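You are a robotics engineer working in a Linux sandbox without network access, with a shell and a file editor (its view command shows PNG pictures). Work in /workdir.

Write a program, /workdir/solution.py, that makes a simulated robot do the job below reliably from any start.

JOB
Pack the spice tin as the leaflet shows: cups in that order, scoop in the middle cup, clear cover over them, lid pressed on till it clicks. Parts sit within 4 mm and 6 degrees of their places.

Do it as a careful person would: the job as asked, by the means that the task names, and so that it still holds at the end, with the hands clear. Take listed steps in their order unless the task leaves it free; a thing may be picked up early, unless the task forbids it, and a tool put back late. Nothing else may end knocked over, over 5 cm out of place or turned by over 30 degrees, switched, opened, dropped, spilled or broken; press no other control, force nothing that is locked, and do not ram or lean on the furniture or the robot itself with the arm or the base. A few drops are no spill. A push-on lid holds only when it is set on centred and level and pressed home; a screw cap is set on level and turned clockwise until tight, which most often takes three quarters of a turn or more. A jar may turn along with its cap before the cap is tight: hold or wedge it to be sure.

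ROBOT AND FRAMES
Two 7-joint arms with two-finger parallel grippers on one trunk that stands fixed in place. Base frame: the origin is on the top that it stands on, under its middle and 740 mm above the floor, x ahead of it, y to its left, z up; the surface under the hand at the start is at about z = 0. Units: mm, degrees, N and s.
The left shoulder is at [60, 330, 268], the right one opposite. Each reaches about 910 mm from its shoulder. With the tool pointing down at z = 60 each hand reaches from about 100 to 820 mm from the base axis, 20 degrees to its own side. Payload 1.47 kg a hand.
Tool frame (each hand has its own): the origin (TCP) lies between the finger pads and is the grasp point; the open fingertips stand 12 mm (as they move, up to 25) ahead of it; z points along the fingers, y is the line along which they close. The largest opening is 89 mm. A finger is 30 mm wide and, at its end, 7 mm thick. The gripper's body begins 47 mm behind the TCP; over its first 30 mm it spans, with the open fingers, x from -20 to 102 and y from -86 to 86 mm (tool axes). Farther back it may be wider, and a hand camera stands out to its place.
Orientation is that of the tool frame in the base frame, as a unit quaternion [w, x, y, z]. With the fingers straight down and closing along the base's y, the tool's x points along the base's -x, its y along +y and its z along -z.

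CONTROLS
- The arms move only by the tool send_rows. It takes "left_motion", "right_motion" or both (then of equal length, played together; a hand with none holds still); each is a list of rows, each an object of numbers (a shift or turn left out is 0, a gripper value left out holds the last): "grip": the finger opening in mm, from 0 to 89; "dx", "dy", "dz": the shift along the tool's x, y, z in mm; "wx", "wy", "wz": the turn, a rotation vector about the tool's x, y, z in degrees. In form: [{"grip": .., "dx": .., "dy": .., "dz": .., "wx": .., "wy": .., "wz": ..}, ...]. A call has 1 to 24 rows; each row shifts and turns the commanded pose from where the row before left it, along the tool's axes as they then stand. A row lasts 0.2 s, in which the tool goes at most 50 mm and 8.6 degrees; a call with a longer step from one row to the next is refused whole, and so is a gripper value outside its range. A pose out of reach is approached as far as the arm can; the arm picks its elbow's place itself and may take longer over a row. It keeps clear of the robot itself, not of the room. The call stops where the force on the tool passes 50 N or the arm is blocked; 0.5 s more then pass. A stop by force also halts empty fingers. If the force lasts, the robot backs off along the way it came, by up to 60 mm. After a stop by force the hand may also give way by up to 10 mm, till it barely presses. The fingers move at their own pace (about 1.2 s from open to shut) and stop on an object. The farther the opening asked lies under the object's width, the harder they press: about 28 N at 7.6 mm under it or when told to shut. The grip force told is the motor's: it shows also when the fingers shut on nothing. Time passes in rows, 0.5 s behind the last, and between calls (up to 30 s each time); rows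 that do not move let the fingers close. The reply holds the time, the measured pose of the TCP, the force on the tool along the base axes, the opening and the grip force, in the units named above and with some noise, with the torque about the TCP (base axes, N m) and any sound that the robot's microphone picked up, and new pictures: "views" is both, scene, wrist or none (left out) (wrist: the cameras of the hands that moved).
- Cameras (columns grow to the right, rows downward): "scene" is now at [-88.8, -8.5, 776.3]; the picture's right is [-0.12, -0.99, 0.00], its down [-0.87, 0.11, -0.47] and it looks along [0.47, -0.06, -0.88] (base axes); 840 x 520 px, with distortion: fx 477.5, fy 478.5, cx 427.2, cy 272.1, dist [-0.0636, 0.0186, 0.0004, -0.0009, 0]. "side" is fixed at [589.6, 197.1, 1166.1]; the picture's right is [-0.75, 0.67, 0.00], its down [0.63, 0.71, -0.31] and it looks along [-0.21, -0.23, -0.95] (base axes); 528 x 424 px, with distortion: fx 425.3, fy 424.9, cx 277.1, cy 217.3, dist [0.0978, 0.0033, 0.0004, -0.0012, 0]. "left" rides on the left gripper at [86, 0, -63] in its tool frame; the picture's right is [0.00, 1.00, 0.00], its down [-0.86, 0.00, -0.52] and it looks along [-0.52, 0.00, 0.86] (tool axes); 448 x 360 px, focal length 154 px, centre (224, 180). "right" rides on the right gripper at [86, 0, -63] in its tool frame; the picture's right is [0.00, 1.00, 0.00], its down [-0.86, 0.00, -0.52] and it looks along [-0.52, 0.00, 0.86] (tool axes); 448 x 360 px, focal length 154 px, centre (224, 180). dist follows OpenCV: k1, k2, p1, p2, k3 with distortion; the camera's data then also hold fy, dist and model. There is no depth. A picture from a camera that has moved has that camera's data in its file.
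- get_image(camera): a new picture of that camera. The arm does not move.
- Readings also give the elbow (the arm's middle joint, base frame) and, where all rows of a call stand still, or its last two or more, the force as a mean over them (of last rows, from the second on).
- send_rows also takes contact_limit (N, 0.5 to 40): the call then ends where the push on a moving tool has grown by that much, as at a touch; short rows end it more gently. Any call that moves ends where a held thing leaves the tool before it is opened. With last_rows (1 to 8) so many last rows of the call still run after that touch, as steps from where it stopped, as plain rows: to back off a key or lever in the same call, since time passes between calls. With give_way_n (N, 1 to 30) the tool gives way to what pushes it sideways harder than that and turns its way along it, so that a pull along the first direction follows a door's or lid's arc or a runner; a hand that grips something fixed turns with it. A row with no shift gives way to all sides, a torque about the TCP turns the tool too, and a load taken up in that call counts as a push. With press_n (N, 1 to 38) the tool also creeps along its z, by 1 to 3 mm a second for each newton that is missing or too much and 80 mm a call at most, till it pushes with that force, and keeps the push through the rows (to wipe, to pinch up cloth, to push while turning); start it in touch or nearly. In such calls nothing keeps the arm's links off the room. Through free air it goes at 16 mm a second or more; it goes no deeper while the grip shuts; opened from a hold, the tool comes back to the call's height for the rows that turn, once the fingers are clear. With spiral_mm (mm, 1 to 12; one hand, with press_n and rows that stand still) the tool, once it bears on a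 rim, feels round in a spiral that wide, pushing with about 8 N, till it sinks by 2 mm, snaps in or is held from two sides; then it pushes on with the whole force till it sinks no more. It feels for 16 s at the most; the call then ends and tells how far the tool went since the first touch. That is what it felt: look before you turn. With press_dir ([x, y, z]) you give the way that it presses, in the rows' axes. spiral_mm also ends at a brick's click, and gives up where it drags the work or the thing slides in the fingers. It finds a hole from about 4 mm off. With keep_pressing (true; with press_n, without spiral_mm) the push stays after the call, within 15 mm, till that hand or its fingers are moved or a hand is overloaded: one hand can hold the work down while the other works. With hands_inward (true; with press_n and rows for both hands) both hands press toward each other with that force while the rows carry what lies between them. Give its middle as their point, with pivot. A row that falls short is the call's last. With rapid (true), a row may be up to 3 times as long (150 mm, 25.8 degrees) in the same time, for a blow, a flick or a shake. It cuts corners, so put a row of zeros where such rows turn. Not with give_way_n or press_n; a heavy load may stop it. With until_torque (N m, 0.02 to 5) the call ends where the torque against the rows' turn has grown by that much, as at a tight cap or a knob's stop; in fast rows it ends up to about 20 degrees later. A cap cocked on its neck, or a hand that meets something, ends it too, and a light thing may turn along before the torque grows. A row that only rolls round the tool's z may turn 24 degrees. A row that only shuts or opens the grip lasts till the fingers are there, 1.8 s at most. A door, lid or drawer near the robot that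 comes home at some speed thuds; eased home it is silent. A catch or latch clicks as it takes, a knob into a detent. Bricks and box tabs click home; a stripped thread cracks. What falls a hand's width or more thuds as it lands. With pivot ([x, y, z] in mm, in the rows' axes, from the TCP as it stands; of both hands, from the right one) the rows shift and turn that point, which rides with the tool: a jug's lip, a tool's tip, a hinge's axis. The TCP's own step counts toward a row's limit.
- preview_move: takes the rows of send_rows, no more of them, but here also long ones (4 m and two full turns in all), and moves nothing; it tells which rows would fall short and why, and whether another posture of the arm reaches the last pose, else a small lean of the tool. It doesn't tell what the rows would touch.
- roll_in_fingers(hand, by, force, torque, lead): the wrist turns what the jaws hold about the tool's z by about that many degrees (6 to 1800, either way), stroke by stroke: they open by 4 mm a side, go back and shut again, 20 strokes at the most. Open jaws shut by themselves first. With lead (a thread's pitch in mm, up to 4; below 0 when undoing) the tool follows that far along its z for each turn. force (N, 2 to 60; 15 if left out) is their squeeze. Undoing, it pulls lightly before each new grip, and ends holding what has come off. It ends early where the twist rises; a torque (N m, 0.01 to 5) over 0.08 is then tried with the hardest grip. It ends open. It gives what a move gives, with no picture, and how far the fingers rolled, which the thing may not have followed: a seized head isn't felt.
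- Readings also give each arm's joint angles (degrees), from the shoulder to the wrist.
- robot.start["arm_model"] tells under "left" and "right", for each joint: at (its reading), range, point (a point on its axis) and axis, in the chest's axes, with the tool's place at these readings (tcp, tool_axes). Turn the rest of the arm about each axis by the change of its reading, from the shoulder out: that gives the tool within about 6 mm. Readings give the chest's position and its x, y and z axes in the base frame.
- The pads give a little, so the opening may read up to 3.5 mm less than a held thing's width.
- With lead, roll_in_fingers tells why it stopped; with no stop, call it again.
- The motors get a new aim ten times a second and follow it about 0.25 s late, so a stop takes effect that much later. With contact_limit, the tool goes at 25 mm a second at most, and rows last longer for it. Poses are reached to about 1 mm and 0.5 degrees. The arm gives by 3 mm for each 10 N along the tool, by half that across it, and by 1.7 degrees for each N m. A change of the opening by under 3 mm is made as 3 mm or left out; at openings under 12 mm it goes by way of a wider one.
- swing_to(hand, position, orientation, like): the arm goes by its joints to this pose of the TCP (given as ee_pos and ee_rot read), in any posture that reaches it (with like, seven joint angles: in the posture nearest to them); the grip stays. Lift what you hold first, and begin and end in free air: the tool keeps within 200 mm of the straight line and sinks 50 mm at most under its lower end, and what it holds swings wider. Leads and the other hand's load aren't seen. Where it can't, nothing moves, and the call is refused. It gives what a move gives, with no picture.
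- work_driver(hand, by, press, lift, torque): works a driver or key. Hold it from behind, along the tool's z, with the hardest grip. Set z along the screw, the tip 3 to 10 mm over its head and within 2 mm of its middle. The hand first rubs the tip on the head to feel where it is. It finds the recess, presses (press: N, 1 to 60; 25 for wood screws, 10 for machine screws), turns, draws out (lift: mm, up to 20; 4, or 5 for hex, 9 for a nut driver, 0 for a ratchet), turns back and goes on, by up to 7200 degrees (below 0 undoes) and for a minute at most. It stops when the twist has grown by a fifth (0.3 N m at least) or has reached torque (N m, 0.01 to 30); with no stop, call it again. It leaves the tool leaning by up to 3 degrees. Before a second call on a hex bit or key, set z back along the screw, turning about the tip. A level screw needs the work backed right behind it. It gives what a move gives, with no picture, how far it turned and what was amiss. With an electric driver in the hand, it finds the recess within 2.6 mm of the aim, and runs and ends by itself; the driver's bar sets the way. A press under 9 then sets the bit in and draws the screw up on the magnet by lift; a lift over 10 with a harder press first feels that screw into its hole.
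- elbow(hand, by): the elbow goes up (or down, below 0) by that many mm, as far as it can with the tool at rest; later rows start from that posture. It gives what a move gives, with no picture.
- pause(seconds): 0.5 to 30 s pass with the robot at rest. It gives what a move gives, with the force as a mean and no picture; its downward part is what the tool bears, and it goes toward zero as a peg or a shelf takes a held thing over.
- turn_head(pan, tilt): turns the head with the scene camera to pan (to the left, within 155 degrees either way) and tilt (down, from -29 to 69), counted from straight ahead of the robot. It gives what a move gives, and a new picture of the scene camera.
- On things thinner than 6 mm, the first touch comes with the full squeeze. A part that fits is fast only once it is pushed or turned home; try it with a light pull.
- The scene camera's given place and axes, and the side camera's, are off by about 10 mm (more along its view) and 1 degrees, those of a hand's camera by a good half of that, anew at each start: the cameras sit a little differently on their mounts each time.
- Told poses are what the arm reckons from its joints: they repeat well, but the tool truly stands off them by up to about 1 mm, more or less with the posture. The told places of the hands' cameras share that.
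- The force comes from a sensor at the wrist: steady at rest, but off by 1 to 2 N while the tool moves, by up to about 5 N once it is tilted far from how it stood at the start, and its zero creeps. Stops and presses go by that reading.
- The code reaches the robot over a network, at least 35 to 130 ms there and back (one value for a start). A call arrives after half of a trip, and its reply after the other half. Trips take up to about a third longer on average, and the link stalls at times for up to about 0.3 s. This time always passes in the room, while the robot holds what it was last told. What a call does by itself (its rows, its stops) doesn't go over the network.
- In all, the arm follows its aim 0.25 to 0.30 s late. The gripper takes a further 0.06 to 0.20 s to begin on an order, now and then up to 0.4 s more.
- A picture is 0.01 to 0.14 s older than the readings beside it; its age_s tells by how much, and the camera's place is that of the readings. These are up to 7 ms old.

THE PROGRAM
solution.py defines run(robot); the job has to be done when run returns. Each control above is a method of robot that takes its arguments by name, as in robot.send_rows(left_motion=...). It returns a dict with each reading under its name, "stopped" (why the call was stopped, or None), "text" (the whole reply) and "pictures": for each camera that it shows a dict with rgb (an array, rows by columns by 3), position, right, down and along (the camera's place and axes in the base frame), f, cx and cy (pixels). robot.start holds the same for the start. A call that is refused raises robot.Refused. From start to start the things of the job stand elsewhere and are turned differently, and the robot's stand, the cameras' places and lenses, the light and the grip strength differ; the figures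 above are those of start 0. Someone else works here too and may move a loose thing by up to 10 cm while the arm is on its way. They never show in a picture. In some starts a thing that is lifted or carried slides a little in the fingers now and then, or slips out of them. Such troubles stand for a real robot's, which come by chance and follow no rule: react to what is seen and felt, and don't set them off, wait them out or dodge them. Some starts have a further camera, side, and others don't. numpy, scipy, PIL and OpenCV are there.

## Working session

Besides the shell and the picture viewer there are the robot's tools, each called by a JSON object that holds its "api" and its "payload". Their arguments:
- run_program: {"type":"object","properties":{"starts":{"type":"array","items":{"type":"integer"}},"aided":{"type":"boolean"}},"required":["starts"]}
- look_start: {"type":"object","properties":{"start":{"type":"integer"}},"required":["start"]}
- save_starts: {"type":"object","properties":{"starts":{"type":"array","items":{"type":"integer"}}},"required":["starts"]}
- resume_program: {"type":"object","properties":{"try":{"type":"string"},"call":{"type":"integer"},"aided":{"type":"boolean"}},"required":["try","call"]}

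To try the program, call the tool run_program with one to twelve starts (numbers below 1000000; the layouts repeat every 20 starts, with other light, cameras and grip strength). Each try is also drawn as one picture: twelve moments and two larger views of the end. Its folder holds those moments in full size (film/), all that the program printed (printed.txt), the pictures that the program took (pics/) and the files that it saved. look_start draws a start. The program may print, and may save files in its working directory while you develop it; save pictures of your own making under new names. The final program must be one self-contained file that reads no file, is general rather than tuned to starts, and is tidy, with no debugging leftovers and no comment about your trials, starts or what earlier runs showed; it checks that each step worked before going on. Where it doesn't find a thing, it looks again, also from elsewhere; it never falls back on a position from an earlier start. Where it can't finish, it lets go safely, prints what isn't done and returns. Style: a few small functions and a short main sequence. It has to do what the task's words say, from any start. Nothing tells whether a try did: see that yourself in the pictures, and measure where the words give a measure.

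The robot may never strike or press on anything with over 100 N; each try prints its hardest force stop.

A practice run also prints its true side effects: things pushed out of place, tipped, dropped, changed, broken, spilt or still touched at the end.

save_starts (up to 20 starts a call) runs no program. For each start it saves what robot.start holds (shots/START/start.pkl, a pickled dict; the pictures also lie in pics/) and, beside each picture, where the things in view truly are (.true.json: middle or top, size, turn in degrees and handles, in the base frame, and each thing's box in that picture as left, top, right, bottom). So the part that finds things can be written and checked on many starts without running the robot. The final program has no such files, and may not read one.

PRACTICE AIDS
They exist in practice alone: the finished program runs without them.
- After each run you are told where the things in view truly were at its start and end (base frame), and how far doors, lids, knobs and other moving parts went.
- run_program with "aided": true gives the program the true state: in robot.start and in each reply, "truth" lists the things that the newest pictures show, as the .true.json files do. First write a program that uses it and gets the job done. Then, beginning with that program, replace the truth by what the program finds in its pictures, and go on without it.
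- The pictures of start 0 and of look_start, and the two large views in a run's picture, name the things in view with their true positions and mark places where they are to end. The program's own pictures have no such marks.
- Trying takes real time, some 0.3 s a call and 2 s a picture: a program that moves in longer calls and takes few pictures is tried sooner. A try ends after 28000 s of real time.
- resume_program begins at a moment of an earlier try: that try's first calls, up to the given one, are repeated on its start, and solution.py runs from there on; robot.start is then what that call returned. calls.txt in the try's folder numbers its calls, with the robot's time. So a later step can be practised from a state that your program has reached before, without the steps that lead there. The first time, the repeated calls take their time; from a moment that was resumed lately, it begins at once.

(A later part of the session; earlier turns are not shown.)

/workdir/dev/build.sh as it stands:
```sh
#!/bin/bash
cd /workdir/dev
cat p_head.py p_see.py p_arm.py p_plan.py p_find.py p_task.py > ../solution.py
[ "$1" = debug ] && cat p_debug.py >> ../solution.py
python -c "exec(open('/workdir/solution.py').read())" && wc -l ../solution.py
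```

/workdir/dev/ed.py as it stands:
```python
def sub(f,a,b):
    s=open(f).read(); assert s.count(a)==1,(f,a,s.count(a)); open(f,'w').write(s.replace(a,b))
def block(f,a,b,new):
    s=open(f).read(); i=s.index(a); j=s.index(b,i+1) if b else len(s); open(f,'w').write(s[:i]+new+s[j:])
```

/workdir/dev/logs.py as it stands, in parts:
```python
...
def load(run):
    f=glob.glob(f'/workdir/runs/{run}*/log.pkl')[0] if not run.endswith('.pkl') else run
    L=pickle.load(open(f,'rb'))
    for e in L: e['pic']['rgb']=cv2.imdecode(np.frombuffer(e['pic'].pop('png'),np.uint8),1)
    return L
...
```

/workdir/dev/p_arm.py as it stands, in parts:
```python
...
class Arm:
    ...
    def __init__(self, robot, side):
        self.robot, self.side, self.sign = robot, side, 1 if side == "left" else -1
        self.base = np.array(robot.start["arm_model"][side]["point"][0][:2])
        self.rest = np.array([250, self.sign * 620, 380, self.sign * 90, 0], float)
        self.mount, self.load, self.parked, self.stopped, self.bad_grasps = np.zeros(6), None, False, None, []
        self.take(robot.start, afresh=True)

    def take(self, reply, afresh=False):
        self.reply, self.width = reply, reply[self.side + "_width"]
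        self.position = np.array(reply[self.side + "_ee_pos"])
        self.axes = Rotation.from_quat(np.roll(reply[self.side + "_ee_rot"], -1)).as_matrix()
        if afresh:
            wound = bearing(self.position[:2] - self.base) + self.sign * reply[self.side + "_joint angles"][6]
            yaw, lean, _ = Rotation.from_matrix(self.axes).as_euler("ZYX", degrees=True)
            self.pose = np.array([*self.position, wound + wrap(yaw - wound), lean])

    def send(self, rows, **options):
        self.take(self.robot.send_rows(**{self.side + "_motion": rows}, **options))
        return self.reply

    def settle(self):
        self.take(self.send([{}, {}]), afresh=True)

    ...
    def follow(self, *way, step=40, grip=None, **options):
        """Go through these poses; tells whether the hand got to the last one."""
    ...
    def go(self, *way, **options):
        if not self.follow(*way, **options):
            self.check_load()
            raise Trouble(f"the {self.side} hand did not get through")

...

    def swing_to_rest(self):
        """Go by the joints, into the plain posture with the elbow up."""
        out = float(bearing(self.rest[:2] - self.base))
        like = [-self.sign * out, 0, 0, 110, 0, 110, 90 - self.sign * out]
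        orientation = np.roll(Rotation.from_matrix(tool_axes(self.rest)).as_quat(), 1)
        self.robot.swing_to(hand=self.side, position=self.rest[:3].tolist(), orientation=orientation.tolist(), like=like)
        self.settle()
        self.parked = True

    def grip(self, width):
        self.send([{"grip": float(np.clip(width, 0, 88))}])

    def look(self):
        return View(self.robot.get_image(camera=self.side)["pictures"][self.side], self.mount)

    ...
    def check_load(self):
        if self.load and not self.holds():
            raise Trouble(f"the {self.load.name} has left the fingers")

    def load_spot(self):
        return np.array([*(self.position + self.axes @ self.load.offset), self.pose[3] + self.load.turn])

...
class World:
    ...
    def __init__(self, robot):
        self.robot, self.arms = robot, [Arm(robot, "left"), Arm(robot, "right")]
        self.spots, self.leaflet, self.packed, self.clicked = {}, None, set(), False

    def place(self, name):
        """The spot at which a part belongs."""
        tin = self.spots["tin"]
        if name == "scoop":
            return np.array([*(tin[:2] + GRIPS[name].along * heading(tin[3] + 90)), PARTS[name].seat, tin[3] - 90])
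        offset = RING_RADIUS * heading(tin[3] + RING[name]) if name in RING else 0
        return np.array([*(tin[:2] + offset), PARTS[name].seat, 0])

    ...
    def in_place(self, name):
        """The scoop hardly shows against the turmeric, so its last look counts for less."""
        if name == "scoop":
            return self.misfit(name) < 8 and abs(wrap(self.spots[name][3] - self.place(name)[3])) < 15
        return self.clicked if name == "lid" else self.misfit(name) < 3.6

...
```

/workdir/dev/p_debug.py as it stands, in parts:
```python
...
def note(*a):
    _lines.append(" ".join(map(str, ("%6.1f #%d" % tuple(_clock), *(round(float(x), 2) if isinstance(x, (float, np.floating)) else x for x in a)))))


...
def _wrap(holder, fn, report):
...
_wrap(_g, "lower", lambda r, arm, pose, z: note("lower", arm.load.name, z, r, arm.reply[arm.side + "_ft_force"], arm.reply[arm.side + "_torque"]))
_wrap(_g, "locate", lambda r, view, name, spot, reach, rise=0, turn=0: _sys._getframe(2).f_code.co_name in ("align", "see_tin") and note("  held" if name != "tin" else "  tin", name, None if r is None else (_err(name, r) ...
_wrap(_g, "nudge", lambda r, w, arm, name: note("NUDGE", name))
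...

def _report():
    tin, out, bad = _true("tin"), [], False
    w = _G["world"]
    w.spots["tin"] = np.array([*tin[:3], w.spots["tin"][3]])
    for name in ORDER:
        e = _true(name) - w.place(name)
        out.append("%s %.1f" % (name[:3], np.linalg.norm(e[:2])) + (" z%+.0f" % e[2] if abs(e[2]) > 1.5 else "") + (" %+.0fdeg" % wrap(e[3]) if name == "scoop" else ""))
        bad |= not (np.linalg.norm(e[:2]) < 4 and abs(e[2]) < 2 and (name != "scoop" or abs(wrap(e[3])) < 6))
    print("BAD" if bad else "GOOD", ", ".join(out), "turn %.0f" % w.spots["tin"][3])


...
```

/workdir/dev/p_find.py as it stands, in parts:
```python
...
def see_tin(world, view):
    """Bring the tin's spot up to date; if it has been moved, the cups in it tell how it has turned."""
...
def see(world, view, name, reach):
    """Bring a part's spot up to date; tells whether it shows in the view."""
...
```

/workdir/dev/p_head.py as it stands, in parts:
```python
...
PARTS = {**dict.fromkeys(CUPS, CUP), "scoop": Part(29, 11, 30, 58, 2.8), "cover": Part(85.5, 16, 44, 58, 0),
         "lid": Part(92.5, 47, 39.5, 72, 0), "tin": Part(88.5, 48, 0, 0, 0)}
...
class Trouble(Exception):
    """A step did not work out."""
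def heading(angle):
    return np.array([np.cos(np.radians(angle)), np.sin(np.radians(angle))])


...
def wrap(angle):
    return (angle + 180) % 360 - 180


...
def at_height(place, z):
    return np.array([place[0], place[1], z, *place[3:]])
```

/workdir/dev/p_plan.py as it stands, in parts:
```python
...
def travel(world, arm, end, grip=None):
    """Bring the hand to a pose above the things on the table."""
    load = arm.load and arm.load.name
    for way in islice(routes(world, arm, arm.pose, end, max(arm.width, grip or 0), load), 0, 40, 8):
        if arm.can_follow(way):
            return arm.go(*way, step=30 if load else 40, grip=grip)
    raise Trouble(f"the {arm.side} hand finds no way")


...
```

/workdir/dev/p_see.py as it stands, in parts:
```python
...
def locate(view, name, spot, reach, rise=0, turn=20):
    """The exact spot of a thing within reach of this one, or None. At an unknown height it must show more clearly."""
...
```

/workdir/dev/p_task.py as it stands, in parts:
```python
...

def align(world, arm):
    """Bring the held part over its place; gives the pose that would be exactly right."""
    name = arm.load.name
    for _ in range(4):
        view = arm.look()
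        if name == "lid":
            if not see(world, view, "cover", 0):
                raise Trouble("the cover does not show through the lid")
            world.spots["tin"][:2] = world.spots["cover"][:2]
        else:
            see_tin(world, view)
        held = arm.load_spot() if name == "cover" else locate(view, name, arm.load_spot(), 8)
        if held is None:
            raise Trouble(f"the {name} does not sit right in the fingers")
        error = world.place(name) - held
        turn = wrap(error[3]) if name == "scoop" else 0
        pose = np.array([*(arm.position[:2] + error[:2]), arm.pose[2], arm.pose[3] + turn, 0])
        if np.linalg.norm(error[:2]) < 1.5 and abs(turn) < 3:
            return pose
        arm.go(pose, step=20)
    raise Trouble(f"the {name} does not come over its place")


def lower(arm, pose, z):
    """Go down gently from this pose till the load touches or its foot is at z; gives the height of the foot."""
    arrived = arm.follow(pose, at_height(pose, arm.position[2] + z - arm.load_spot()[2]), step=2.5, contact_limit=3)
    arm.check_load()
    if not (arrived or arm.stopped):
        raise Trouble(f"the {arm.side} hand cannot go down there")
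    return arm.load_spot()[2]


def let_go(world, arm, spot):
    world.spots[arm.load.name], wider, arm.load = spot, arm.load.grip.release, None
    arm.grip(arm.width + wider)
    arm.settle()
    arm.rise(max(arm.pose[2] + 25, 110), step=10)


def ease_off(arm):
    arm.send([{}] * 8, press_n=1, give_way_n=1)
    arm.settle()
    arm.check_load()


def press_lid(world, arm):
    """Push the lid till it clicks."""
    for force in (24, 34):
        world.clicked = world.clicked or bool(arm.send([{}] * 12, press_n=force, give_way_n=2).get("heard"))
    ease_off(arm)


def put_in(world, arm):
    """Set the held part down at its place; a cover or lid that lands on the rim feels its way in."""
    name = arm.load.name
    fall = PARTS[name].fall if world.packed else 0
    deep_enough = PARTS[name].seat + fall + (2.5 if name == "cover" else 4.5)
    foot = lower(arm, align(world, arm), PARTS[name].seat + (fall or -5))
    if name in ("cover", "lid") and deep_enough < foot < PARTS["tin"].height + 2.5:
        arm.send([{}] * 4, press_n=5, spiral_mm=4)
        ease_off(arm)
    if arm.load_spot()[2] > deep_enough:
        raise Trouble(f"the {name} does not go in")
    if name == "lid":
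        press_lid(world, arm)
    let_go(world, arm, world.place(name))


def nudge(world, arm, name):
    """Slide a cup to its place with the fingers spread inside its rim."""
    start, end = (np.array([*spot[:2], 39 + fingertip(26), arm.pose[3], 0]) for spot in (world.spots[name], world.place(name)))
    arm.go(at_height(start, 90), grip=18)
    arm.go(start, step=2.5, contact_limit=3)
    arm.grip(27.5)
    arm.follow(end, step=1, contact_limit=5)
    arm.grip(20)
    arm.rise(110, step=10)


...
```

{"api": "resume_program", "payload": {"try": "022_start44", "call": 140, "aided": true}}

```text
start 44: the program ran to its end; ended at 194 s after 9 calls; force stops 0; side effects: none; picture: runs/028_start44/film.png
truly, at the start (base frame, mm): round spice tin middle [215.0, 41.0, 24.0], turned -92.0 degrees; turmeric cup middle [451.0, -85.0, 20.0], turned 52.0 degrees; chilli powder cup middle [433.0, 328.0, 20.0], turned 159.0 degrees; mustard seed cup middle [228.0, -125.0, 20.0], turned 37.0 degrees; urad dal cup middle [199.0, 252.0, 20.0], turned -21.0 degrees; cumin seed cup middle [395.0, 117.0, 20.0], turned -154.0 degrees; fennel seed cup middle [327.0, 227.0, 20.0], turned 3.0 degrees; red lentil cup middle [366.0, 20.0, 20.0], turned -128.0 degrees; brass spice scoop middle [379.0, -82.0, 6.0], turned 116.0 degrees; clear inner cover middle [239.0, 496.0, 8.0], turned -165.0 degrees; spice tin lid middle [493.0, -368.0, 24.0], turned -154.0 degrees; leaflet middle [627.0, 134.0, 133.0], turned -83.0 degrees
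truly, at the end (base frame, mm): round spice tin middle [215.0, 41.0, 24.0], turned -92.0 degrees; turmeric cup middle [451.0, -85.0, 20.0], turned 52.0 degrees; chilli powder cup middle [433.0, 328.0, 20.0], turned 159.0 degrees; mustard seed cup middle [228.0, -125.0, 20.0], turned 37.0 degrees; urad dal cup middle [260.0, 220.0, 20.0], turned -22.0 degrees; cumin seed cup middle [157.0, 42.0, 24.0], turned -154.0 degrees; fennel seed cup middle [187.0, -9.0, 24.0], turned 6.0 degrees; red lentil cup middle [244.0, -8.0, 24.0], turned -142.0 degrees; brass spice scoop middle [379.0, -82.0, 6.0], turned 116.0 degrees; clear inner cover middle [239.0, 496.0, 8.0], turned -165.0 degrees; spice tin lid middle [493.0, -368.0, 24.0], turned -154.0 degrees; leaflet middle [627.0, 134.0, 133.0], turned -83.0 degrees
start 182.7 [260.2, 220.6, 136.8] [-80.2, 95.2, 120.3, 162.7, -62.0, 103.8, 84.4] [155.0, 612.0, 268.1] None t: 182.7 left_ee_pos: [260.2, 220.6, 136.8] left_ee_rot: [-0.001, 1.0, -0.002, -0.003] left_ft_force: [-0.1, -0.3, 0.2] left_mean force: [-0.23, -0.12
elbow 184.6 [260.1, 221.1, 137.2] [-137.0, 47.8, 164.2, 169.5, -13.8, 58.1, 39.3] [-64.1, 465.1, 501.9] None t: 184.6 left_ee_pos: [260.1, 221.1, 137.2] left_ee_rot: [-0.001, 1.0, -0.003, -0.001] left_ft_force: [-0.4, -0.3, 0.3] left_torque: [0.05, -0.06, 0.0
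elbow 185.6 [260.1, 221.1, 137.2] [-146.3, 46.6, 174.4, 169.8, -4.9, 56.9, 32.2] [-85.1, 433.1, 506.9] None t: 185.6 left_ee_pos: [260.1, 221.1, 137.2] left_ee_rot: [-0.001, 1.0, -0.003, -0.001] left_ft_force: [-0.1, -0.5, 0.3] left_torque: [0.07, -0.02, -0.
113 188.4 [259.9, 218.5, 112.3] [-121.1, 49.1, 144.6, 171.0, -31.4, 56.5, -7.1] [-14.1, 511.0, 492.1] None t: 188.4 left_ee_pos: [259.9, 218.5, 112.3] left_ee_rot: [0.001, 0.867, -0.498, 0.0] left_ft_force: [0.1, -0.5, 0.4] left_torque: [0.08, 0.0, 0.0] lef
elbow 189.8 [260.1, 218.4, 112.4] [-146.2, 42.7, 174.3, 172.4, -4.9, 50.3, -26.9] [-70.0, 422.8, 519.0] None t: 189.8 left_ee_pos: [260.1, 218.4, 112.4] left_ee_rot: [0.001, 0.868, -0.497, 0.0] left_ft_force: [0.2, -0.3, 0.0] left_torque: [0.04, 0.03, 0.0] le
78 190.8 [260.0, 218.9, 78.0] [-142.3, 35.8, 168.1, 175.2, -10.5, 40.6, -24.1] [-35.8, 418.0, 536.2] None t: 190.8 left_ee_pos: [260.0, 218.9, 78.0] left_ee_rot: [0.001, 0.866, -0.501, 0.0] left_ft_force: [-0.3, -0.4, 0.3] left_torque: [0.06, -0.05, 0.0] l
53.7 191.8 [260.2, 219.4, 53.4] [-140.1, 29.1, 164.4, 176.4, -14.4, 32.6, -21.7] [-6.2, 404.0, 549.2] None t: 191.8 left_ee_pos: [260.2, 219.4, 53.4] left_ee_rot: [-0.002, 0.866, -0.501, 0.0] left_ft_force: [-0.2, -0.5, 0.2] left_torque: [0.07, -0.03, 0.0] 
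#9 BAD len 0.8, fen 0.8, cum 1.1, ura 148.8 z-4, mus 216.4 z-4, chi 328.8 z-4, tur 267.5 z-4, sco 218.7 z-30 -154deg, cov 455.6 z-44, lid 494.5 z-40 turn 0
END t 194 cpu 0.6
```

```bash
cd /workdir/dev; cat ed.py
python - <<'E'
from ed import *
sub('p_arm.py','''        self.mount, self.load, self.parked, self.stopped, self.bad_grasps = np.zeros(6), None, False, None, []
''','''        self.mount, self.load, self.bad_grasps = np.zeros(6), None, []
        self.parked = self.stopped = self.heard_click = False
''')
sub('p_arm.py','''        self.position = np.array(reply[self.side + "_ee_pos"])
''','''        self.position = np.array(reply[self.side + "_ee_pos"])
        self.heard_click |= "snap" in str(reply.get("heard"))
''')
sub('p_arm.py','''    def swing_to_rest(self):''','''    def lift_elbow(self):
        """An elbow that has sagged sideways keeps the hand from going down near the arm's foot."""
        if self.reply[self.side + "_elbow"][2] < 470:
            self.take(self.robot.elbow(hand=self.side, by=300))

    def swing_to_rest(self):''')
sub('p_arm.py','''self.spots, self.leaflet, self.packed, self.clicked = {}, None, set(), False''','''self.spots, self.leaflet, self.packed = {}, None, set()''')
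sub('p_arm.py','''return self.clicked if name == "lid" else''','''return any(arm.heard_click for arm in self.arms) if name == "lid" else''')
sub('p_plan.py','''            return arm.go(*way, step=30 if load else 40, grip=grip)
''','''            arm.go(*way, step=30 if load else 40, grip=grip)
            return arm.lift_elbow()
''')
block('p_task.py','def align(','def lower(','''def pose_over_place(world, arm):
    """Look at the tin and at the held part; gives the pose that brings the part over its place."""
    name, view = arm.load.name, arm.look()
    if name == "lid" and see(world, view, "cover", 0):
        world.spots["tin"][:2] = world.spots["cover"][:2]
    elif name != "lid":
        see_tin(world, view)
    else:
        raise Trouble("the cover does not show through the lid")
    held = None if name == "cover" else locate(view, name, arm.load_spot(), 8)
    error = world.place(name) - (arm.load_spot() if held is None else held)
    return np.array([*(arm.position[:2] + error[:2]), arm.pose[2], arm.pose[3] + wrap(error[3]) * (name == "scoop"), 0])


def align(world, arm):
    """Correct the hand till two looks agree; gives their mean."""
    pose = pose_over_place(world, arm)
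    for _ in range(4):
        arm.go(pose, step=20)
        before, pose = pose, pose_over_place(world, arm)
        if np.linalg.norm(pose - before) < 3.5:
            return (pose + before) / 2
    raise Trouble(f"the {arm.load.name} does not come over its place")


''')
block('p_task.py','def let_go(','def nudge(','''def let_go(world, arm, spot):
    world.spots[arm.load.name], wider, arm.load = spot, arm.load.grip.release, None
    arm.grip(arm.width + wider)
    arm.settle()
    arm.follow(at_height(arm.pose, max(arm.pose[2] + 25, 110)), step=10)


def ease_off(arm):
    arm.send([{}] * 8, press_n=1, give_way_n=1)
    arm.settle()
    arm.check_load()


def wiggle(arm):
    """Circle under a light push, so that a cover or lid that rests on the rim slips into place."""
    way = np.vstack([[0, 0], 2.5 * heading(np.arange(23) * 32.7).T, [0, 0]])
    arm.send([{"dx": dx, "dy": dy} for dx, dy in np.diff(way, axis=0).tolist()], press_n=3)


def press_lid(arm):
    for force in (24, 34):
        if not arm.heard_click:
            arm.send([{}] * 12, press_n=force, give_way_n=2)


def put_in(world, arm):
    """Set the held part down at its place."""
    name = arm.load.name
    fall = PARTS[name].fall if world.packed else 0
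    foot = lower(arm, align(world, arm), PARTS[name].seat + (fall or -5))
    if name in ("cover", "lid") and foot < PARTS["tin"].height + 3:
        wiggle(arm)
    if arm.load_spot()[2] > PARTS[name].seat + fall + (2.5 if name == "cover" else 4.5):
        raise Trouble(f"the {name} does not go in")
    if name == "lid":
        press_lid(arm)
        ease_off(arm)
    let_go(world, arm, world.place(name))


''')
E
grep -n "ease_off\|clicked" p_*.py; ./build.sh debug
```

```text
def sub(f,a,b):
    s=open(f).read(); assert s.count(a)==1,(f,a,s.count(a)); open(f,'w').write(s.replace(a,b))
def block(f,a,b,new):
    s=open(f).read(); i=s.index(a); j=s.index(b,i+1) if b else len(s); open(f,'w').write(s[:i]+new+s[j:])
p_task.py:79:def ease_off(arm):
p_task.py:108:        ease_off(arm)
1065 ../solution.py
```

```bash
cd /workdir/dev; python - <<'E'
from ed import *
block('p_task.py','def ease_off(','def nudge(','''def seat(arm):
    """Circle under a light push, so that a cover or lid on the rim slips in; then push a lid till it clicks."""
    way = np.vstack([[0, 0], 2.5 * heading(np.arange(23) * 32.7).T, [0, 0]])
    arm.send([{"dx": dx, "dy": dy} for dx, dy in np.diff(way, axis=0).tolist()], press_n=3)
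    for force in (24, 34):
        if arm.load.name == "lid" and arm.load_spot()[2] < PARTS["lid"].seat + 4.5 and not arm.heard_click:
            arm.send([{}] * 12, press_n=force, give_way_n=2)
    arm.send([{}] * 8, press_n=1, give_way_n=1)
    arm.settle()
    arm.check_load()


def put_in(world, arm):
    """Set the held part down at its place."""
    name = arm.load.name
    fall = PARTS[name].fall if world.packed else 0
    foot = lower(arm, align(world, arm), PARTS[name].seat + (fall or -5))
    if name in ("cover", "lid") and foot < PARTS["tin"].height + 3:
        seat(arm)
    if arm.load_spot()[2] > PARTS[name].seat + fall + (2.5 if name == "cover" else 4.5):
        raise Trouble(f"the {name} does not go in")
    let_go(world, arm, world.place(name))


''')
sub('p_debug.py','''_sys._getframe(2).f_code.co_name in ("align", "see_tin")''','''_sys._getframe(2).f_code.co_name in ("pose_over_place", "see_tin")''')
sub('p_debug.py','''def _report():''','''_wrap(Arm, "lift_elbow", lambda r, arm: arm.reply[arm.side + "_elbow"][2] < 470 and note("  elbow stays low", arm.reply[arm.side + "_elbow"]))


def _report():''')
E
./build.sh debug
```

```text
1059 ../solution.py
```

{"api": "run_program", "payload": {"starts": [43,45,47,49,55,56,57,58,48,60,61,62], "aided": true}}

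```text
start 43: the program ran to its end; ended at 414 s after 336 calls; force stops 0; side effects: none; picture: runs/029_start43/film.png
truly, at the start (base frame, mm): round spice tin middle [267.0, 1.0, 24.0], turned 91.0 degrees; turmeric cup middle [437.0, 104.0, 20.0], turned 26.0 degrees; chilli powder cup middle [477.0, 330.0, 20.0], turned -57.0 degrees; mustard seed cup middle [465.0, 1.0, 20.0], turned 49.0 degrees; urad dal cup middle [276.0, 298.0, 20.0], turned 17.0 degrees; cumin seed cup middle [221.0, 200.0, 20.0], turned 121.0 degrees; fennel seed cup middle [394.0, 238.0, 20.0], turned 31.0 degrees; red lentil cup middle [228.0, 397.0, 20.0], turned -50.0 degrees; brass spice scoop middle [133.0, -117.0, 6.0], turned 118.0 degrees; clear inner cover middle [450.0, 519.0, 8.0], turned 41.0 degrees; spice tin lid middle [366.0, -328.0, 24.0], turned -164.0 degrees; leaflet middle [641.0, 54.0, 133.0], turned -93.0 degrees
truly, at the end (base frame, mm): round spice tin middle [266.0, -1.0, 24.0], turned 92.0 degrees; turmeric cup middle [267.0, -1.0, 24.0], turned 28.0 degrees; chilli powder cup middle [323.0, -1.0, 24.0], turned -117.0 degrees; mustard seed cup middle [296.0, 50.0, 24.0], turned 50.0 degrees; urad dal cup middle [238.0, 49.0, 24.0], turned 17.0 degrees; cumin seed cup middle [208.0, 0.0, 24.0], turned 123.0 degrees; fennel seed cup middle [236.0, -51.0, 24.0], turned 34.0 degrees; red lentil cup middle [295.0, -52.0, 24.0], turned -66.0 degrees; brass spice scoop middle [267.0, 2.0, 36.0], turned -91.0 degrees; clear inner cover middle [267.0, 0.0, 52.0], turned 42.0 degrees; spice tin lid middle [266.0, -1.0, 63.0], turned -164.0 degrees
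#336 GOOD len 1.2, fen 1.3, cum 1.1, ura 0.8, mus 1.7, chi 0.5, tur 1.0, sco 3.2 -1deg, cov 1.4, lid 0.0 turn 0
END t 414 cpu 10.5

start 45: the program ran to its end; ended at 470 s after 351 calls; force stops 0; side effects: none; picture: runs/029_start45/film.png
truly, at the start (base frame, mm): round spice tin middle [332.0, 115.0, 24.0], turned -99.0 degrees; turmeric cup middle [123.0, 83.0, 20.0], turned -82.0 degrees; chilli powder cup middle [280.0, 335.0, 20.0], turned 100.0 degrees; mustard seed cup middle [304.0, -94.0, 20.0], turned -94.0 degrees; urad dal cup middle [136.0, 174.0, 20.0], turned 162.0 degrees; cumin seed cup middle [386.0, -117.0, 20.0], turned -75.0 degrees; fennel seed cup middle [487.0, 159.0, 20.0], turned -118.0 degrees; red lentil cup middle [435.0, 288.0, 20.0], turned 153.0 degrees; brass spice scoop middle [242.0, -162.0, 6.0], turned 129.0 degrees; clear inner cover middle [349.0, 544.0, 8.0], turned -64.0 degrees; spice tin lid middle [292.0, -314.0, 24.0], turned -10.0 degrees; leaflet middle [648.0, 134.0, 133.0], turned -90.0 degrees
truly, at the end (base frame, mm): round spice tin middle [332.0, 114.0, 24.0], turned -99.0 degrees; turmeric cup middle [332.0, 113.0, 24.0], turned -38.0 degrees; chilli powder cup middle [389.0, 113.0, 24.0], turned 26.0 degrees; mustard seed cup middle [360.0, 165.0, 24.0], turned -96.0 degrees; urad dal cup middle [304.0, 162.0, 24.0], turned 89.0 degrees; cumin seed cup middle [274.0, 114.0, 24.0], turned -78.0 degrees; fennel seed cup middle [302.0, 64.0, 24.0], turned -121.0 degrees; red lentil cup middle [360.0, 64.0, 24.0], turned 169.0 degrees; brass spice scoop middle [332.0, 115.0, 36.0], turned -91.0 degrees; clear inner cover middle [332.0, 115.0, 52.0], turned -61.0 degrees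; spice tin lid middle [332.0, 114.0, 63.0], turned -10.0 degrees
#351 GOOD len 0.8, fen 1.3, cum 0.5, ura 1.9, mus 1.4, chi 1.1, tur 1.0, sco 1.0 -1deg, cov 1.0, lid 0.0 turn 0
END t 470 cpu 9.8

start 47: the program ran to its end; ended at 479 s after 373 calls; force stops 0; side effects: none; picture: runs/029_start47/film.png
truly, at the start (base frame, mm): round spice tin middle [332.0, 82.0, 24.0], turned -85.0 degrees; turmeric cup middle [484.0, 45.0, 20.0], turned -36.0 degrees; chilli powder cup middle [228.0, 226.0, 20.0], turned -82.0 degrees; mustard seed cup middle [182.0, -212.0, 20.0], turned -144.0 degrees; urad dal cup middle [169.0, 6.0, 20.0], turned -93.0 degrees; cumin seed cup middle [389.0, -81.0, 20.0], turned 159.0 degrees; fennel seed cup middle [454.0, 325.0, 20.0], turned 77.0 degrees; red lentil cup middle [275.0, 381.0, 20.0], turned -37.0 degrees; brass spice scoop middle [250.0, -235.0, 6.0], turned -84.0 degrees; clear inner cover middle [476.0, 504.0, 8.0], turned 145.0 degrees; spice tin lid middle [507.0, -319.0, 24.0], turned 77.0 degrees; leaflet middle [639.0, 100.0, 133.0], turned -90.0 degrees
truly, at the end (base frame, mm): round spice tin middle [331.0, 81.0, 24.0], turned -85.0 degrees; turmeric cup middle [333.0, 81.0, 24.0], turned -37.0 degrees; chilli powder cup middle [389.0, 80.0, 24.0], turned -129.0 degrees; mustard seed cup middle [360.0, 131.0, 24.0], turned -147.0 degrees; urad dal cup middle [303.0, 131.0, 24.0], turned -91.0 degrees; cumin seed cup middle [273.0, 81.0, 24.0], turned 155.0 degrees; fennel seed cup middle [303.0, 32.0, 24.0], turned 78.0 degrees; red lentil cup middle [360.0, 32.0, 24.0], turned -37.0 degrees; brass spice scoop middle [331.0, 81.0, 36.0], turned -90.0 degrees; clear inner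 cover middle [331.0, 82.0, 52.0], turned 147.0 degrees; spice tin lid middle [331.0, 81.0, 63.0], turned 76.0 degrees
#373 GOOD len 0.8, fen 1.1, cum 0.5, ura 0.8, mus 0.3, chi 1.1, tur 2.0, sco 0.0 +0deg, cov 1.0, lid 0.0 turn 0
END t 479 cpu 11.2

start 49: the program ran to its end; ended at 463 s after 353 calls; force stops 0; side effects: none; picture: runs/029_start49/film.png
truly, at the start (base frame, mm): round spice tin middle [340.0, 50.0, 24.0], turned -90.0 degrees; turmeric cup middle [426.0, 199.0, 20.0], turned -13.0 degrees; chilli powder cup middle [197.0, 453.0, 20.0], turned -116.0 degrees; mustard seed cup middle [425.0, -161.0, 20.0], turned -137.0 degrees; urad dal cup middle [103.0, 76.0, 20.0], turned -132.0 degrees; cumin seed cup middle [189.0, -30.0, 20.0], turned -137.0 degrees; fennel seed cup middle [287.0, -124.0, 20.0], turned 17.0 degrees; red lentil cup middle [234.0, 193.0, 20.0], turned 153.0 degrees; brass spice scoop middle [414.0, -81.0, 6.0], turned 126.0 degrees; clear inner cover middle [461.0, 409.0, 8.0], turned -151.0 degrees; spice tin lid middle [400.0, -348.0, 24.0], turned -80.0 degrees; leaflet middle [639.0, 53.0, 133.0], turned -89.0 degrees
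truly, at the end (base frame, mm): round spice tin middle [339.0, 48.0, 24.0], turned -90.0 degrees; turmeric cup middle [340.0, 48.0, 24.0], turned -11.0 degrees; chilli powder cup middle [396.0, 48.0, 24.0], turned 170.0 degrees; mustard seed cup middle [369.0, 98.0, 24.0], turned -138.0 degrees; urad dal cup middle [310.0, 99.0, 24.0], turned 169.0 degrees; cumin seed cup middle [281.0, 47.0, 24.0], turned -136.0 degrees; fennel seed cup middle [311.0, -3.0, 24.0], turned 15.0 degrees; red lentil cup middle [368.0, -1.0, 24.0], turned -162.0 degrees; brass spice scoop middle [340.0, 49.0, 36.0], turned -89.0 degrees; clear inner cover middle [339.0, 50.0, 52.0], turned -150.0 degrees; spice tin lid middle [339.0, 48.0, 63.0], turned -81.0 degrees
#353 GOOD len 0.8, fen 1.4, cum 1.1, ura 1.2, mus 1.3, chi 0.5, tur 1.0, sco 1.3 +1deg, cov 2.0, lid 0.0 turn 0
END t 463 cpu 10.9

start 55: the program ran to its end; ended at 475 s after 367 calls; force stops 0; side effects: none; picture: runs/029_start55/film.png
truly, at the start (base frame, mm): round spice tin middle [243.0, 149.0, 24.0], turned 6.0 degrees; turmeric cup middle [473.0, -67.0, 20.0], turned -3.0 degrees; chilli powder cup middle [332.0, 302.0, 20.0], turned -2.0 degrees; mustard seed cup middle [191.0, -20.0, 20.0], turned -8.0 degrees; urad dal cup middle [409.0, 177.0, 20.0], turned 11.0 degrees; cumin seed cup middle [369.0, -61.0, 20.0], turned 87.0 degrees; fennel seed cup middle [448.0, 65.0, 20.0], turned -133.0 degrees; red lentil cup middle [165.0, 397.0, 20.0], turned 65.0 degrees; brass spice scoop middle [250.0, -190.0, 6.0], turned 19.0 degrees; clear inner cover middle [485.0, 630.0, 8.0], turned -30.0 degrees; spice tin lid middle [422.0, -222.0, 24.0], turned -79.0 degrees; leaflet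 middle [638.0, 189.0, 133.0], turned -86.0 degrees
truly, at the end (base frame, mm): round spice tin middle [243.0, 148.0, 24.0], turned 6.0 degrees; turmeric cup middle [243.0, 148.0, 24.0], turned 30.0 degrees; chilli powder cup middle [300.0, 149.0, 24.0], turned -61.0 degrees; mustard seed cup middle [271.0, 199.0, 24.0], turned -15.0 degrees; urad dal cup middle [214.0, 198.0, 24.0], turned 19.0 degrees; cumin seed cup middle [185.0, 147.0, 24.0], turned 86.0 degrees; fennel seed cup middle [213.0, 97.0, 24.0], turned -133.0 degrees; red lentil cup middle [273.0, 99.0, 24.0], turned 64.0 degrees; brass spice scoop middle [244.0, 148.0, 36.0], turned -89.0 degrees; clear inner cover middle [244.0, 149.0, 52.0], turned -27.0 degrees; spice tin lid middle [243.0, 148.0, 63.0], turned -80.0 degrees
#191  mustard has left the fingers.
#367 GOOD len 1.5, fen 1.7, cum 1.1, ura 0.3, mus 1.4, chi 1.1, tur 0.0, sco 0.8 +1deg, cov 1.4, lid 0.0 turn 0
END t 475 cpu 11.2

start 56: the program ran to its end; ended at 543 s after 411 calls; force stops 0; side effects: none; picture: runs/029_start56/film.png
truly, at the start (base frame, mm): round spice tin middle [341.0, 0.0, 24.0], turned -90.0 degrees; turmeric cup middle [83.0, -84.0, 20.0], turned 62.0 degrees; chilli powder cup middle [273.0, 200.0, 20.0], turned -20.0 degrees; mustard seed cup middle [369.0, -199.0, 20.0], turned -125.0 degrees; urad dal cup middle [159.0, 171.0, 20.0], turned -146.0 degrees; cumin seed cup middle [200.0, -108.0, 20.0], turned -172.0 degrees; fennel seed cup middle [409.0, 144.0, 20.0], turned 20.0 degrees; red lentil cup middle [59.0, 226.0, 20.0], turned 96.0 degrees; brass spice scoop middle [299.0, -300.0, 6.0], turned 116.0 degrees; clear inner cover middle [323.0, 485.0, 8.0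], turned -22.0 degrees; spice tin lid middle [321.0, -454.0, 24.0], turned -74.0 degrees; leaflet middle [585.0, 61.0, 133.0], turned -86.0 degrees
truly, at the end (base frame, mm): round spice tin middle [340.0, -2.0, 24.0], turned -90.0 degrees; turmeric cup middle [340.0, -3.0, 24.0], turned 62.0 degrees; chilli powder cup middle [398.0, -1.0, 24.0], turned -52.0 degrees; mustard seed cup middle [370.0, 48.0, 24.0], turned -124.0 degrees; urad dal cup middle [312.0, 47.0, 24.0], turned -145.0 degrees; cumin seed cup middle [283.0, -2.0, 24.0], turned -173.0 degrees; fennel seed cup middle [310.0, -51.0, 24.0], turned 19.0 degrees; red lentil cup middle [369.0, -53.0, 24.0], turned 51.0 degrees; brass spice scoop middle [338.0, -4.0, 36.0], turned -102.0 degrees; clear inner cover middle [341.0, -1.0, 52.0], turned -21.0 degrees; spice tin lid middle [340.0, -2.0, 63.0], turned -73.0 degrees
#83  lentil has left the fingers.
#375  lid has left the fingers.
#411 BAD len 1.2, fen 1.5, cum 0.5, ura 1.1, mus 1.3, chi 1.1, tur 1.0, sco 2.2 -12deg, cov 1.4, lid 0.0 turn 0
END t 542 cpu 11.3

start 57: the program ran to its end; ended at 481 s after 382 calls; force stops 0; side effects: none; picture: runs/029_start57/film.png
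truly, at the start (base frame, mm): round spice tin middle [340.0, 0.0, 24.0], turned -90.0 degrees; turmeric cup middle [287.0, -173.0, 20.0], turned 85.0 degrees; chilli powder cup middle [127.0, 132.0, 20.0], turned 92.0 degrees; mustard seed cup middle [481.0, -151.0, 20.0], turned -113.0 degrees; urad dal cup middle [460.0, 195.0, 20.0], turned 21.0 degrees; cumin seed cup middle [481.0, 33.0, 20.0], turned 76.0 degrees; fennel seed cup middle [120.0, -19.0, 20.0], turned -59.0 degrees; red lentil cup middle [200.0, 285.0, 20.0], turned -92.0 degrees; brass spice scoop middle [465.0, -74.0, 6.0], turned 69.0 degrees; clear inner cover middle [428.0, 372.0, 8.0], turned -168.0 degrees; spice tin lid middle [333.0, -402.0, 24.0], turned 159.0 degrees; leaflet middle [645.0, 10.0, 133.0], turned -91.0 degrees
truly, at the end (base frame, mm): round spice tin middle [338.0, -2.0, 24.0], turned -90.0 degrees; turmeric cup middle [338.0, -1.0, 24.0], turned 85.0 degrees; chilli powder cup middle [397.0, -1.0, 24.0], turned 99.0 degrees; mustard seed cup middle [366.0, 48.0, 24.0], turned -115.0 degrees; urad dal cup middle [309.0, 48.0, 24.0], turned 19.0 degrees; cumin seed cup middle [280.0, -2.0, 24.0], turned 60.0 degrees; fennel seed cup middle [311.0, -51.0, 24.0], turned -29.0 degrees; red lentil cup middle [368.0, -53.0, 24.0], turned -92.0 degrees; brass spice scoop middle [340.0, -1.0, 36.0], turned -91.0 degrees; clear inner cover middle [338.0, -1.0, 52.0], turned -166.0 degrees; spice tin lid middle [338.0, -2.0, 63.0], turned 159.0 degrees
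#158  urad is no longer there.
#234  chilli has left the fingers.
#382 GOOD len 1.7, fen 1.9, cum 0.5, ura 0.3, mus 0.8, chi 1.8, tur 1.0, sco 2.4 -1deg, cov 1.0, lid 0.0 turn 0
END t 480 cpu 11.0

start 58: the program ran to its end; ended at 511 s after 393 calls; force stops 0; side effects: none; picture: runs/029_start58/film.png
truly, at the start (base frame, mm): round spice tin middle [321.0, -21.0, 24.0], turned -79.0 degrees; turmeric cup middle [150.0, -103.0, 20.0], turned 154.0 degrees; chilli powder cup middle [166.0, 62.0, 20.0], turned 27.0 degrees; mustard seed cup middle [291.0, -218.0, 20.0], turned 61.0 degrees; urad dal cup middle [481.0, 125.0, 20.0], turned -21.0 degrees; cumin seed cup middle [416.0, -197.0, 20.0], turned 73.0 degrees; fennel seed cup middle [364.0, 181.0, 20.0], turned -83.0 degrees; red lentil cup middle [216.0, 204.0, 20.0], turned 21.0 degrees; brass spice scoop middle [505.0, 48.0, 6.0], turned -58.0 degrees; clear inner cover middle [334.0, 452.0, 8.0], turned -179.0 degrees; spice tin lid middle [371.0, -439.0, 24.0], turned -92.0 degrees; leaflet middle [639.0, -15.0, 133.0], turned -89.0 degrees
truly, at the end (base frame, mm): round spice tin middle [319.0, -22.0, 24.0], turned -79.0 degrees; turmeric cup middle [320.0, -22.0, 24.0], turned 153.0 degrees; chilli powder cup middle [376.0, -22.0, 24.0], turned 26.0 degrees; mustard seed cup middle [348.0, 28.0, 24.0], turned 59.0 degrees; urad dal cup middle [291.0, 29.0, 24.0], turned -28.0 degrees; cumin seed cup middle [261.0, -23.0, 24.0], turned 78.0 degrees; fennel seed cup middle [289.0, -72.0, 24.0], turned -83.0 degrees; red lentil cup middle [349.0, -72.0, 24.0], turned 21.0 degrees; brass spice scoop middle [319.0, -22.0, 36.0], turned -93.0 degrees; clear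 inner cover middle [319.0, -23.0, 52.0], turned -174.0 degrees; spice tin lid middle [319.0, -22.0, 63.0], turned -88.0 degrees
#224  chilli has been moved.
#357  lid has left the fingers.
#393 GOOD len 1.3, fen 1.3, cum 1.1, ura 1.4, mus 0.3, chi 0.5, tur 1.0, sco 0.5 -3deg, cov 1.0, lid 0.0 turn 0
END t 511 cpu 16.2

start 48: the program ran to its end; ended at 491 s after 361 calls; force stops 0; side effects: none; picture: runs/029_start48/film.png
truly, at the start (base frame, mm): round spice tin middle [211.0, 93.0, 24.0], turned 1.0 degrees; turmeric cup middle [443.0, -119.0, 20.0], turned 75.0 degrees; chilli powder cup middle [59.0, 213.0, 20.0], turned -155.0 degrees; mustard seed cup middle [375.0, 20.0, 20.0], turned -144.0 degrees; urad dal cup middle [487.0, 299.0, 20.0], turned 155.0 degrees; cumin seed cup middle [382.0, 126.0, 20.0], turned 136.0 degrees; fennel seed cup middle [312.0, 283.0, 20.0], turned 168.0 degrees; red lentil cup middle [150.0, 456.0, 20.0], turned 11.0 degrees; brass spice scoop middle [182.0, -152.0, 6.0], turned -25.0 degrees; clear inner cover middle [521.0, 453.0, 8.0], turned 83.0 degrees; spice tin lid middle [420.0, -326.0, 24.0], turned 146.0 degrees; leaflet middle [646.0, 80.0, 133.0], turned -89.0 degrees
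truly, at the end (base frame, mm): round spice tin middle [210.0, 91.0, 24.0], turned 1.0 degrees; turmeric cup middle [210.0, 90.0, 24.0], turned 79.0 degrees; chilli powder cup middle [269.0, 90.0, 24.0], turned -170.0 degrees; mustard seed cup middle [239.0, 141.0, 24.0], turned -146.0 degrees; urad dal cup middle [181.0, 141.0, 24.0], turned 154.0 degrees; cumin seed cup middle [151.0, 90.0, 24.0], turned 134.0 degrees; fennel seed cup middle [181.0, 39.0, 24.0], turned 166.0 degrees; red lentil cup middle [239.0, 40.0, 24.0], turned 11.0 degrees; brass spice scoop middle [210.0, 90.0, 36.0], turned -90.0 degrees; clear inner cover middle [211.0, 91.0, 52.0], turned 86.0 degrees; spice tin lid middle [210.0, 91.0, 63.0], turned 145.0 degrees
#361 GOOD len 1.2, fen 2.2, cum 1.8, ura 0.3, mus 0.3, chi 1.8, tur 1.0, sco 1.0 +0deg, cov 1.0, lid 0.0 turn 0
END t 491 cpu 10.5

start 60: the program ran to its end; ended at 539 s after 419 calls; force stops 0; side effects: none; picture: runs/029_start60/film.png
truly, at the start (base frame, mm): round spice tin middle [366.0, -75.0, 24.0], turned -102.0 degrees; turmeric cup middle [183.0, -229.0, 20.0], turned -16.0 degrees; chilli powder cup middle [129.0, -114.0, 20.0], turned -146.0 degrees; mustard seed cup middle [171.0, -409.0, 20.0], turned 69.0 degrees; urad dal cup middle [343.0, 134.0, 20.0], turned 117.0 degrees; cumin seed cup middle [322.0, -301.0, 20.0], turned -79.0 degrees; fennel seed cup middle [154.0, 257.0, 20.0], turned 45.0 degrees; red lentil cup middle [432.0, 103.0, 20.0], turned -178.0 degrees; brass spice scoop middle [555.0, -297.0, 6.0], turned -157.0 degrees; clear inner cover middle [483.0, 371.0, 8.0], turned -44.0 degrees; spice tin lid middle [432.0, -475.0, 24.0], turned -20.0 degrees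; leaflet middle [623.0, -42.0, 133.0], turned -81.0 degrees
truly, at the end (base frame, mm): round spice tin middle [364.0, -77.0, 24.0], turned -102.0 degrees; turmeric cup middle [365.0, -77.0, 24.0], turned -16.0 degrees; chilli powder cup middle [422.0, -77.0, 24.0], turned -148.0 degrees; mustard seed cup middle [393.0, -26.0, 24.0], turned 68.0 degrees; urad dal cup middle [336.0, -26.0, 24.0], turned 120.0 degrees; cumin seed cup middle [306.0, -77.0, 24.0], turned -76.0 degrees; fennel seed cup middle [334.0, -126.0, 24.0], turned 44.0 degrees; red lentil cup middle [394.0, -127.0, 24.0], turned -179.0 degrees; brass spice scoop middle [364.0, -75.0, 36.0], turned -91.0 degrees; clear inner cover middle [364.0, -76.0, 52.0], turned -42.0 degrees; spice tin lid middle [364.0, -77.0, 63.0], turned -20.0 degrees
#81  lentil has been moved.
#419 GOOD len 1.3, fen 1.5, cum 0.5, ura 1.4, mus 1.2, chi 0.5, tur 1.0, sco 2.0 -1deg, cov 1.0, lid 0.0 turn 0
END t 539 cpu 16.4

start 61: the program ran to its end; ended at 489 s after 378 calls; force stops 0; side effects: none; picture: runs/029_start61/film.png
truly, at the start (base frame, mm): round spice tin middle [374.0, 82.0, 24.0], turned -78.0 degrees; turmeric cup middle [249.0, -82.0, 20.0], turned -117.0 degrees; chilli powder cup middle [312.0, 287.0, 20.0], turned -72.0 degrees; mustard seed cup middle [212.0, 90.0, 20.0], turned 42.0 degrees; urad dal cup middle [470.0, 318.0, 20.0], turned 80.0 degrees; cumin seed cup middle [412.0, -80.0, 20.0], turned 163.0 degrees; fennel seed cup middle [119.0, 184.0, 20.0], turned 42.0 degrees; red lentil cup middle [205.0, 364.0, 20.0], turned -72.0 degrees; brass spice scoop middle [269.0, -170.0, 6.0], turned 148.0 degrees; clear inner cover middle [408.0, 606.0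, 8.0], turned -21.0 degrees; spice tin lid middle [497.0, -353.0, 24.0], turned -130.0 degrees; leaflet middle [645.0, 98.0, 133.0], turned -89.0 degrees
truly, at the end (base frame, mm): round spice tin middle [373.0, 81.0, 24.0], turned -78.0 degrees; turmeric cup middle [373.0, 81.0, 24.0], turned -115.0 degrees; chilli powder cup middle [430.0, 81.0, 24.0], turned -130.0 degrees; mustard seed cup middle [402.0, 129.0, 24.0], turned 41.0 degrees; urad dal cup middle [344.0, 130.0, 24.0], turned 79.0 degrees; cumin seed cup middle [314.0, 80.0, 24.0], turned 162.0 degrees; fennel seed cup middle [345.0, 30.0, 24.0], turned 41.0 degrees; red lentil cup middle [401.0, 31.0, 24.0], turned -72.0 degrees; brass spice scoop middle [372.0, 82.0, 36.0], turned -89.0 degrees; clear inner cover middle [373.0, 81.0, 52.0], turned -20.0 degrees; spice tin lid middle [373.0, 81.0, 63.0], turned -130.0 degrees
#378 GOOD len 0.8, fen 1.4, cum 1.8, ura 0.8, mus 1.8, chi 0.5, tur 0.0, sco 1.5 +1deg, cov 0.0, lid 0.0 turn 0
END t 489 cpu 14.2

start 62: the program ran to its end; ended at 768 s after 630 calls; force stops 0; side effects: none; picture: runs/029_start62/film.png
truly, at the start (base frame, mm): round spice tin middle [340.0, 200.0, 24.0], turned -90.0 degrees; turmeric cup middle [477.0, 6.0, 20.0], turned -129.0 degrees; chilli powder cup middle [142.0, 497.0, 20.0], turned 6.0 degrees; mustard seed cup middle [308.0, 58.0, 20.0], turned 173.0 degrees; urad dal cup middle [223.0, 359.0, 20.0], turned -26.0 degrees; cumin seed cup middle [495.0, 153.0, 20.0], turned 86.0 degrees; fennel seed cup middle [388.0, 428.0, 20.0], turned -58.0 degrees; red lentil cup middle [504.0, 497.0, 20.0], turned 1.0 degrees; brass spice scoop middle [378.0, -23.0, 6.0], turned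 101.0 degrees; clear inner cover middle [448.0, 675.0, 8.0], turned -160.0 degrees; spice tin lid middle [376.0, -274.0, 24.0], turned -51.0 degrees; leaflet middle [655.0, 217.0, 133.0], turned -91.0 degrees
truly, at the end (base frame, mm): round spice tin middle [339.0, 202.0, 24.0], turned -90.0 degrees; turmeric cup middle [339.0, 202.0, 24.0], turned -128.0 degrees; chilli powder cup middle [397.0, 202.0, 24.0], turned 4.0 degrees; mustard seed cup middle [368.0, 253.0, 24.0], turned 173.0 degrees; urad dal cup middle [310.0, 253.0, 24.0], turned -79.0 degrees; cumin seed cup middle [281.0, 201.0, 24.0], turned 42.0 degrees; fennel seed cup middle [310.0, 152.0, 24.0], turned -59.0 degrees; red lentil cup middle [369.0, 152.0, 24.0], turned 1.0 degrees; brass spice scoop middle [340.0, 202.0, 36.0], turned -87.0 degrees; clear inner cover middle [339.0, 203.0, 52.0], turned -155.0 degrees; spice tin lid middle [339.0, 202.0, 63.0], turned -54.0 degrees
#156  urad has left the fingers.
#368  lid does not go in.
#630 GOOD len 1.3, fen 0.3, cum 1.1, ura 1.2, mus 1.2, chi 0.5, tur 0.0, sco 0.5 +3deg, cov 1.0, lid 0.0 turn 0
END t 768 cpu 25.3
```

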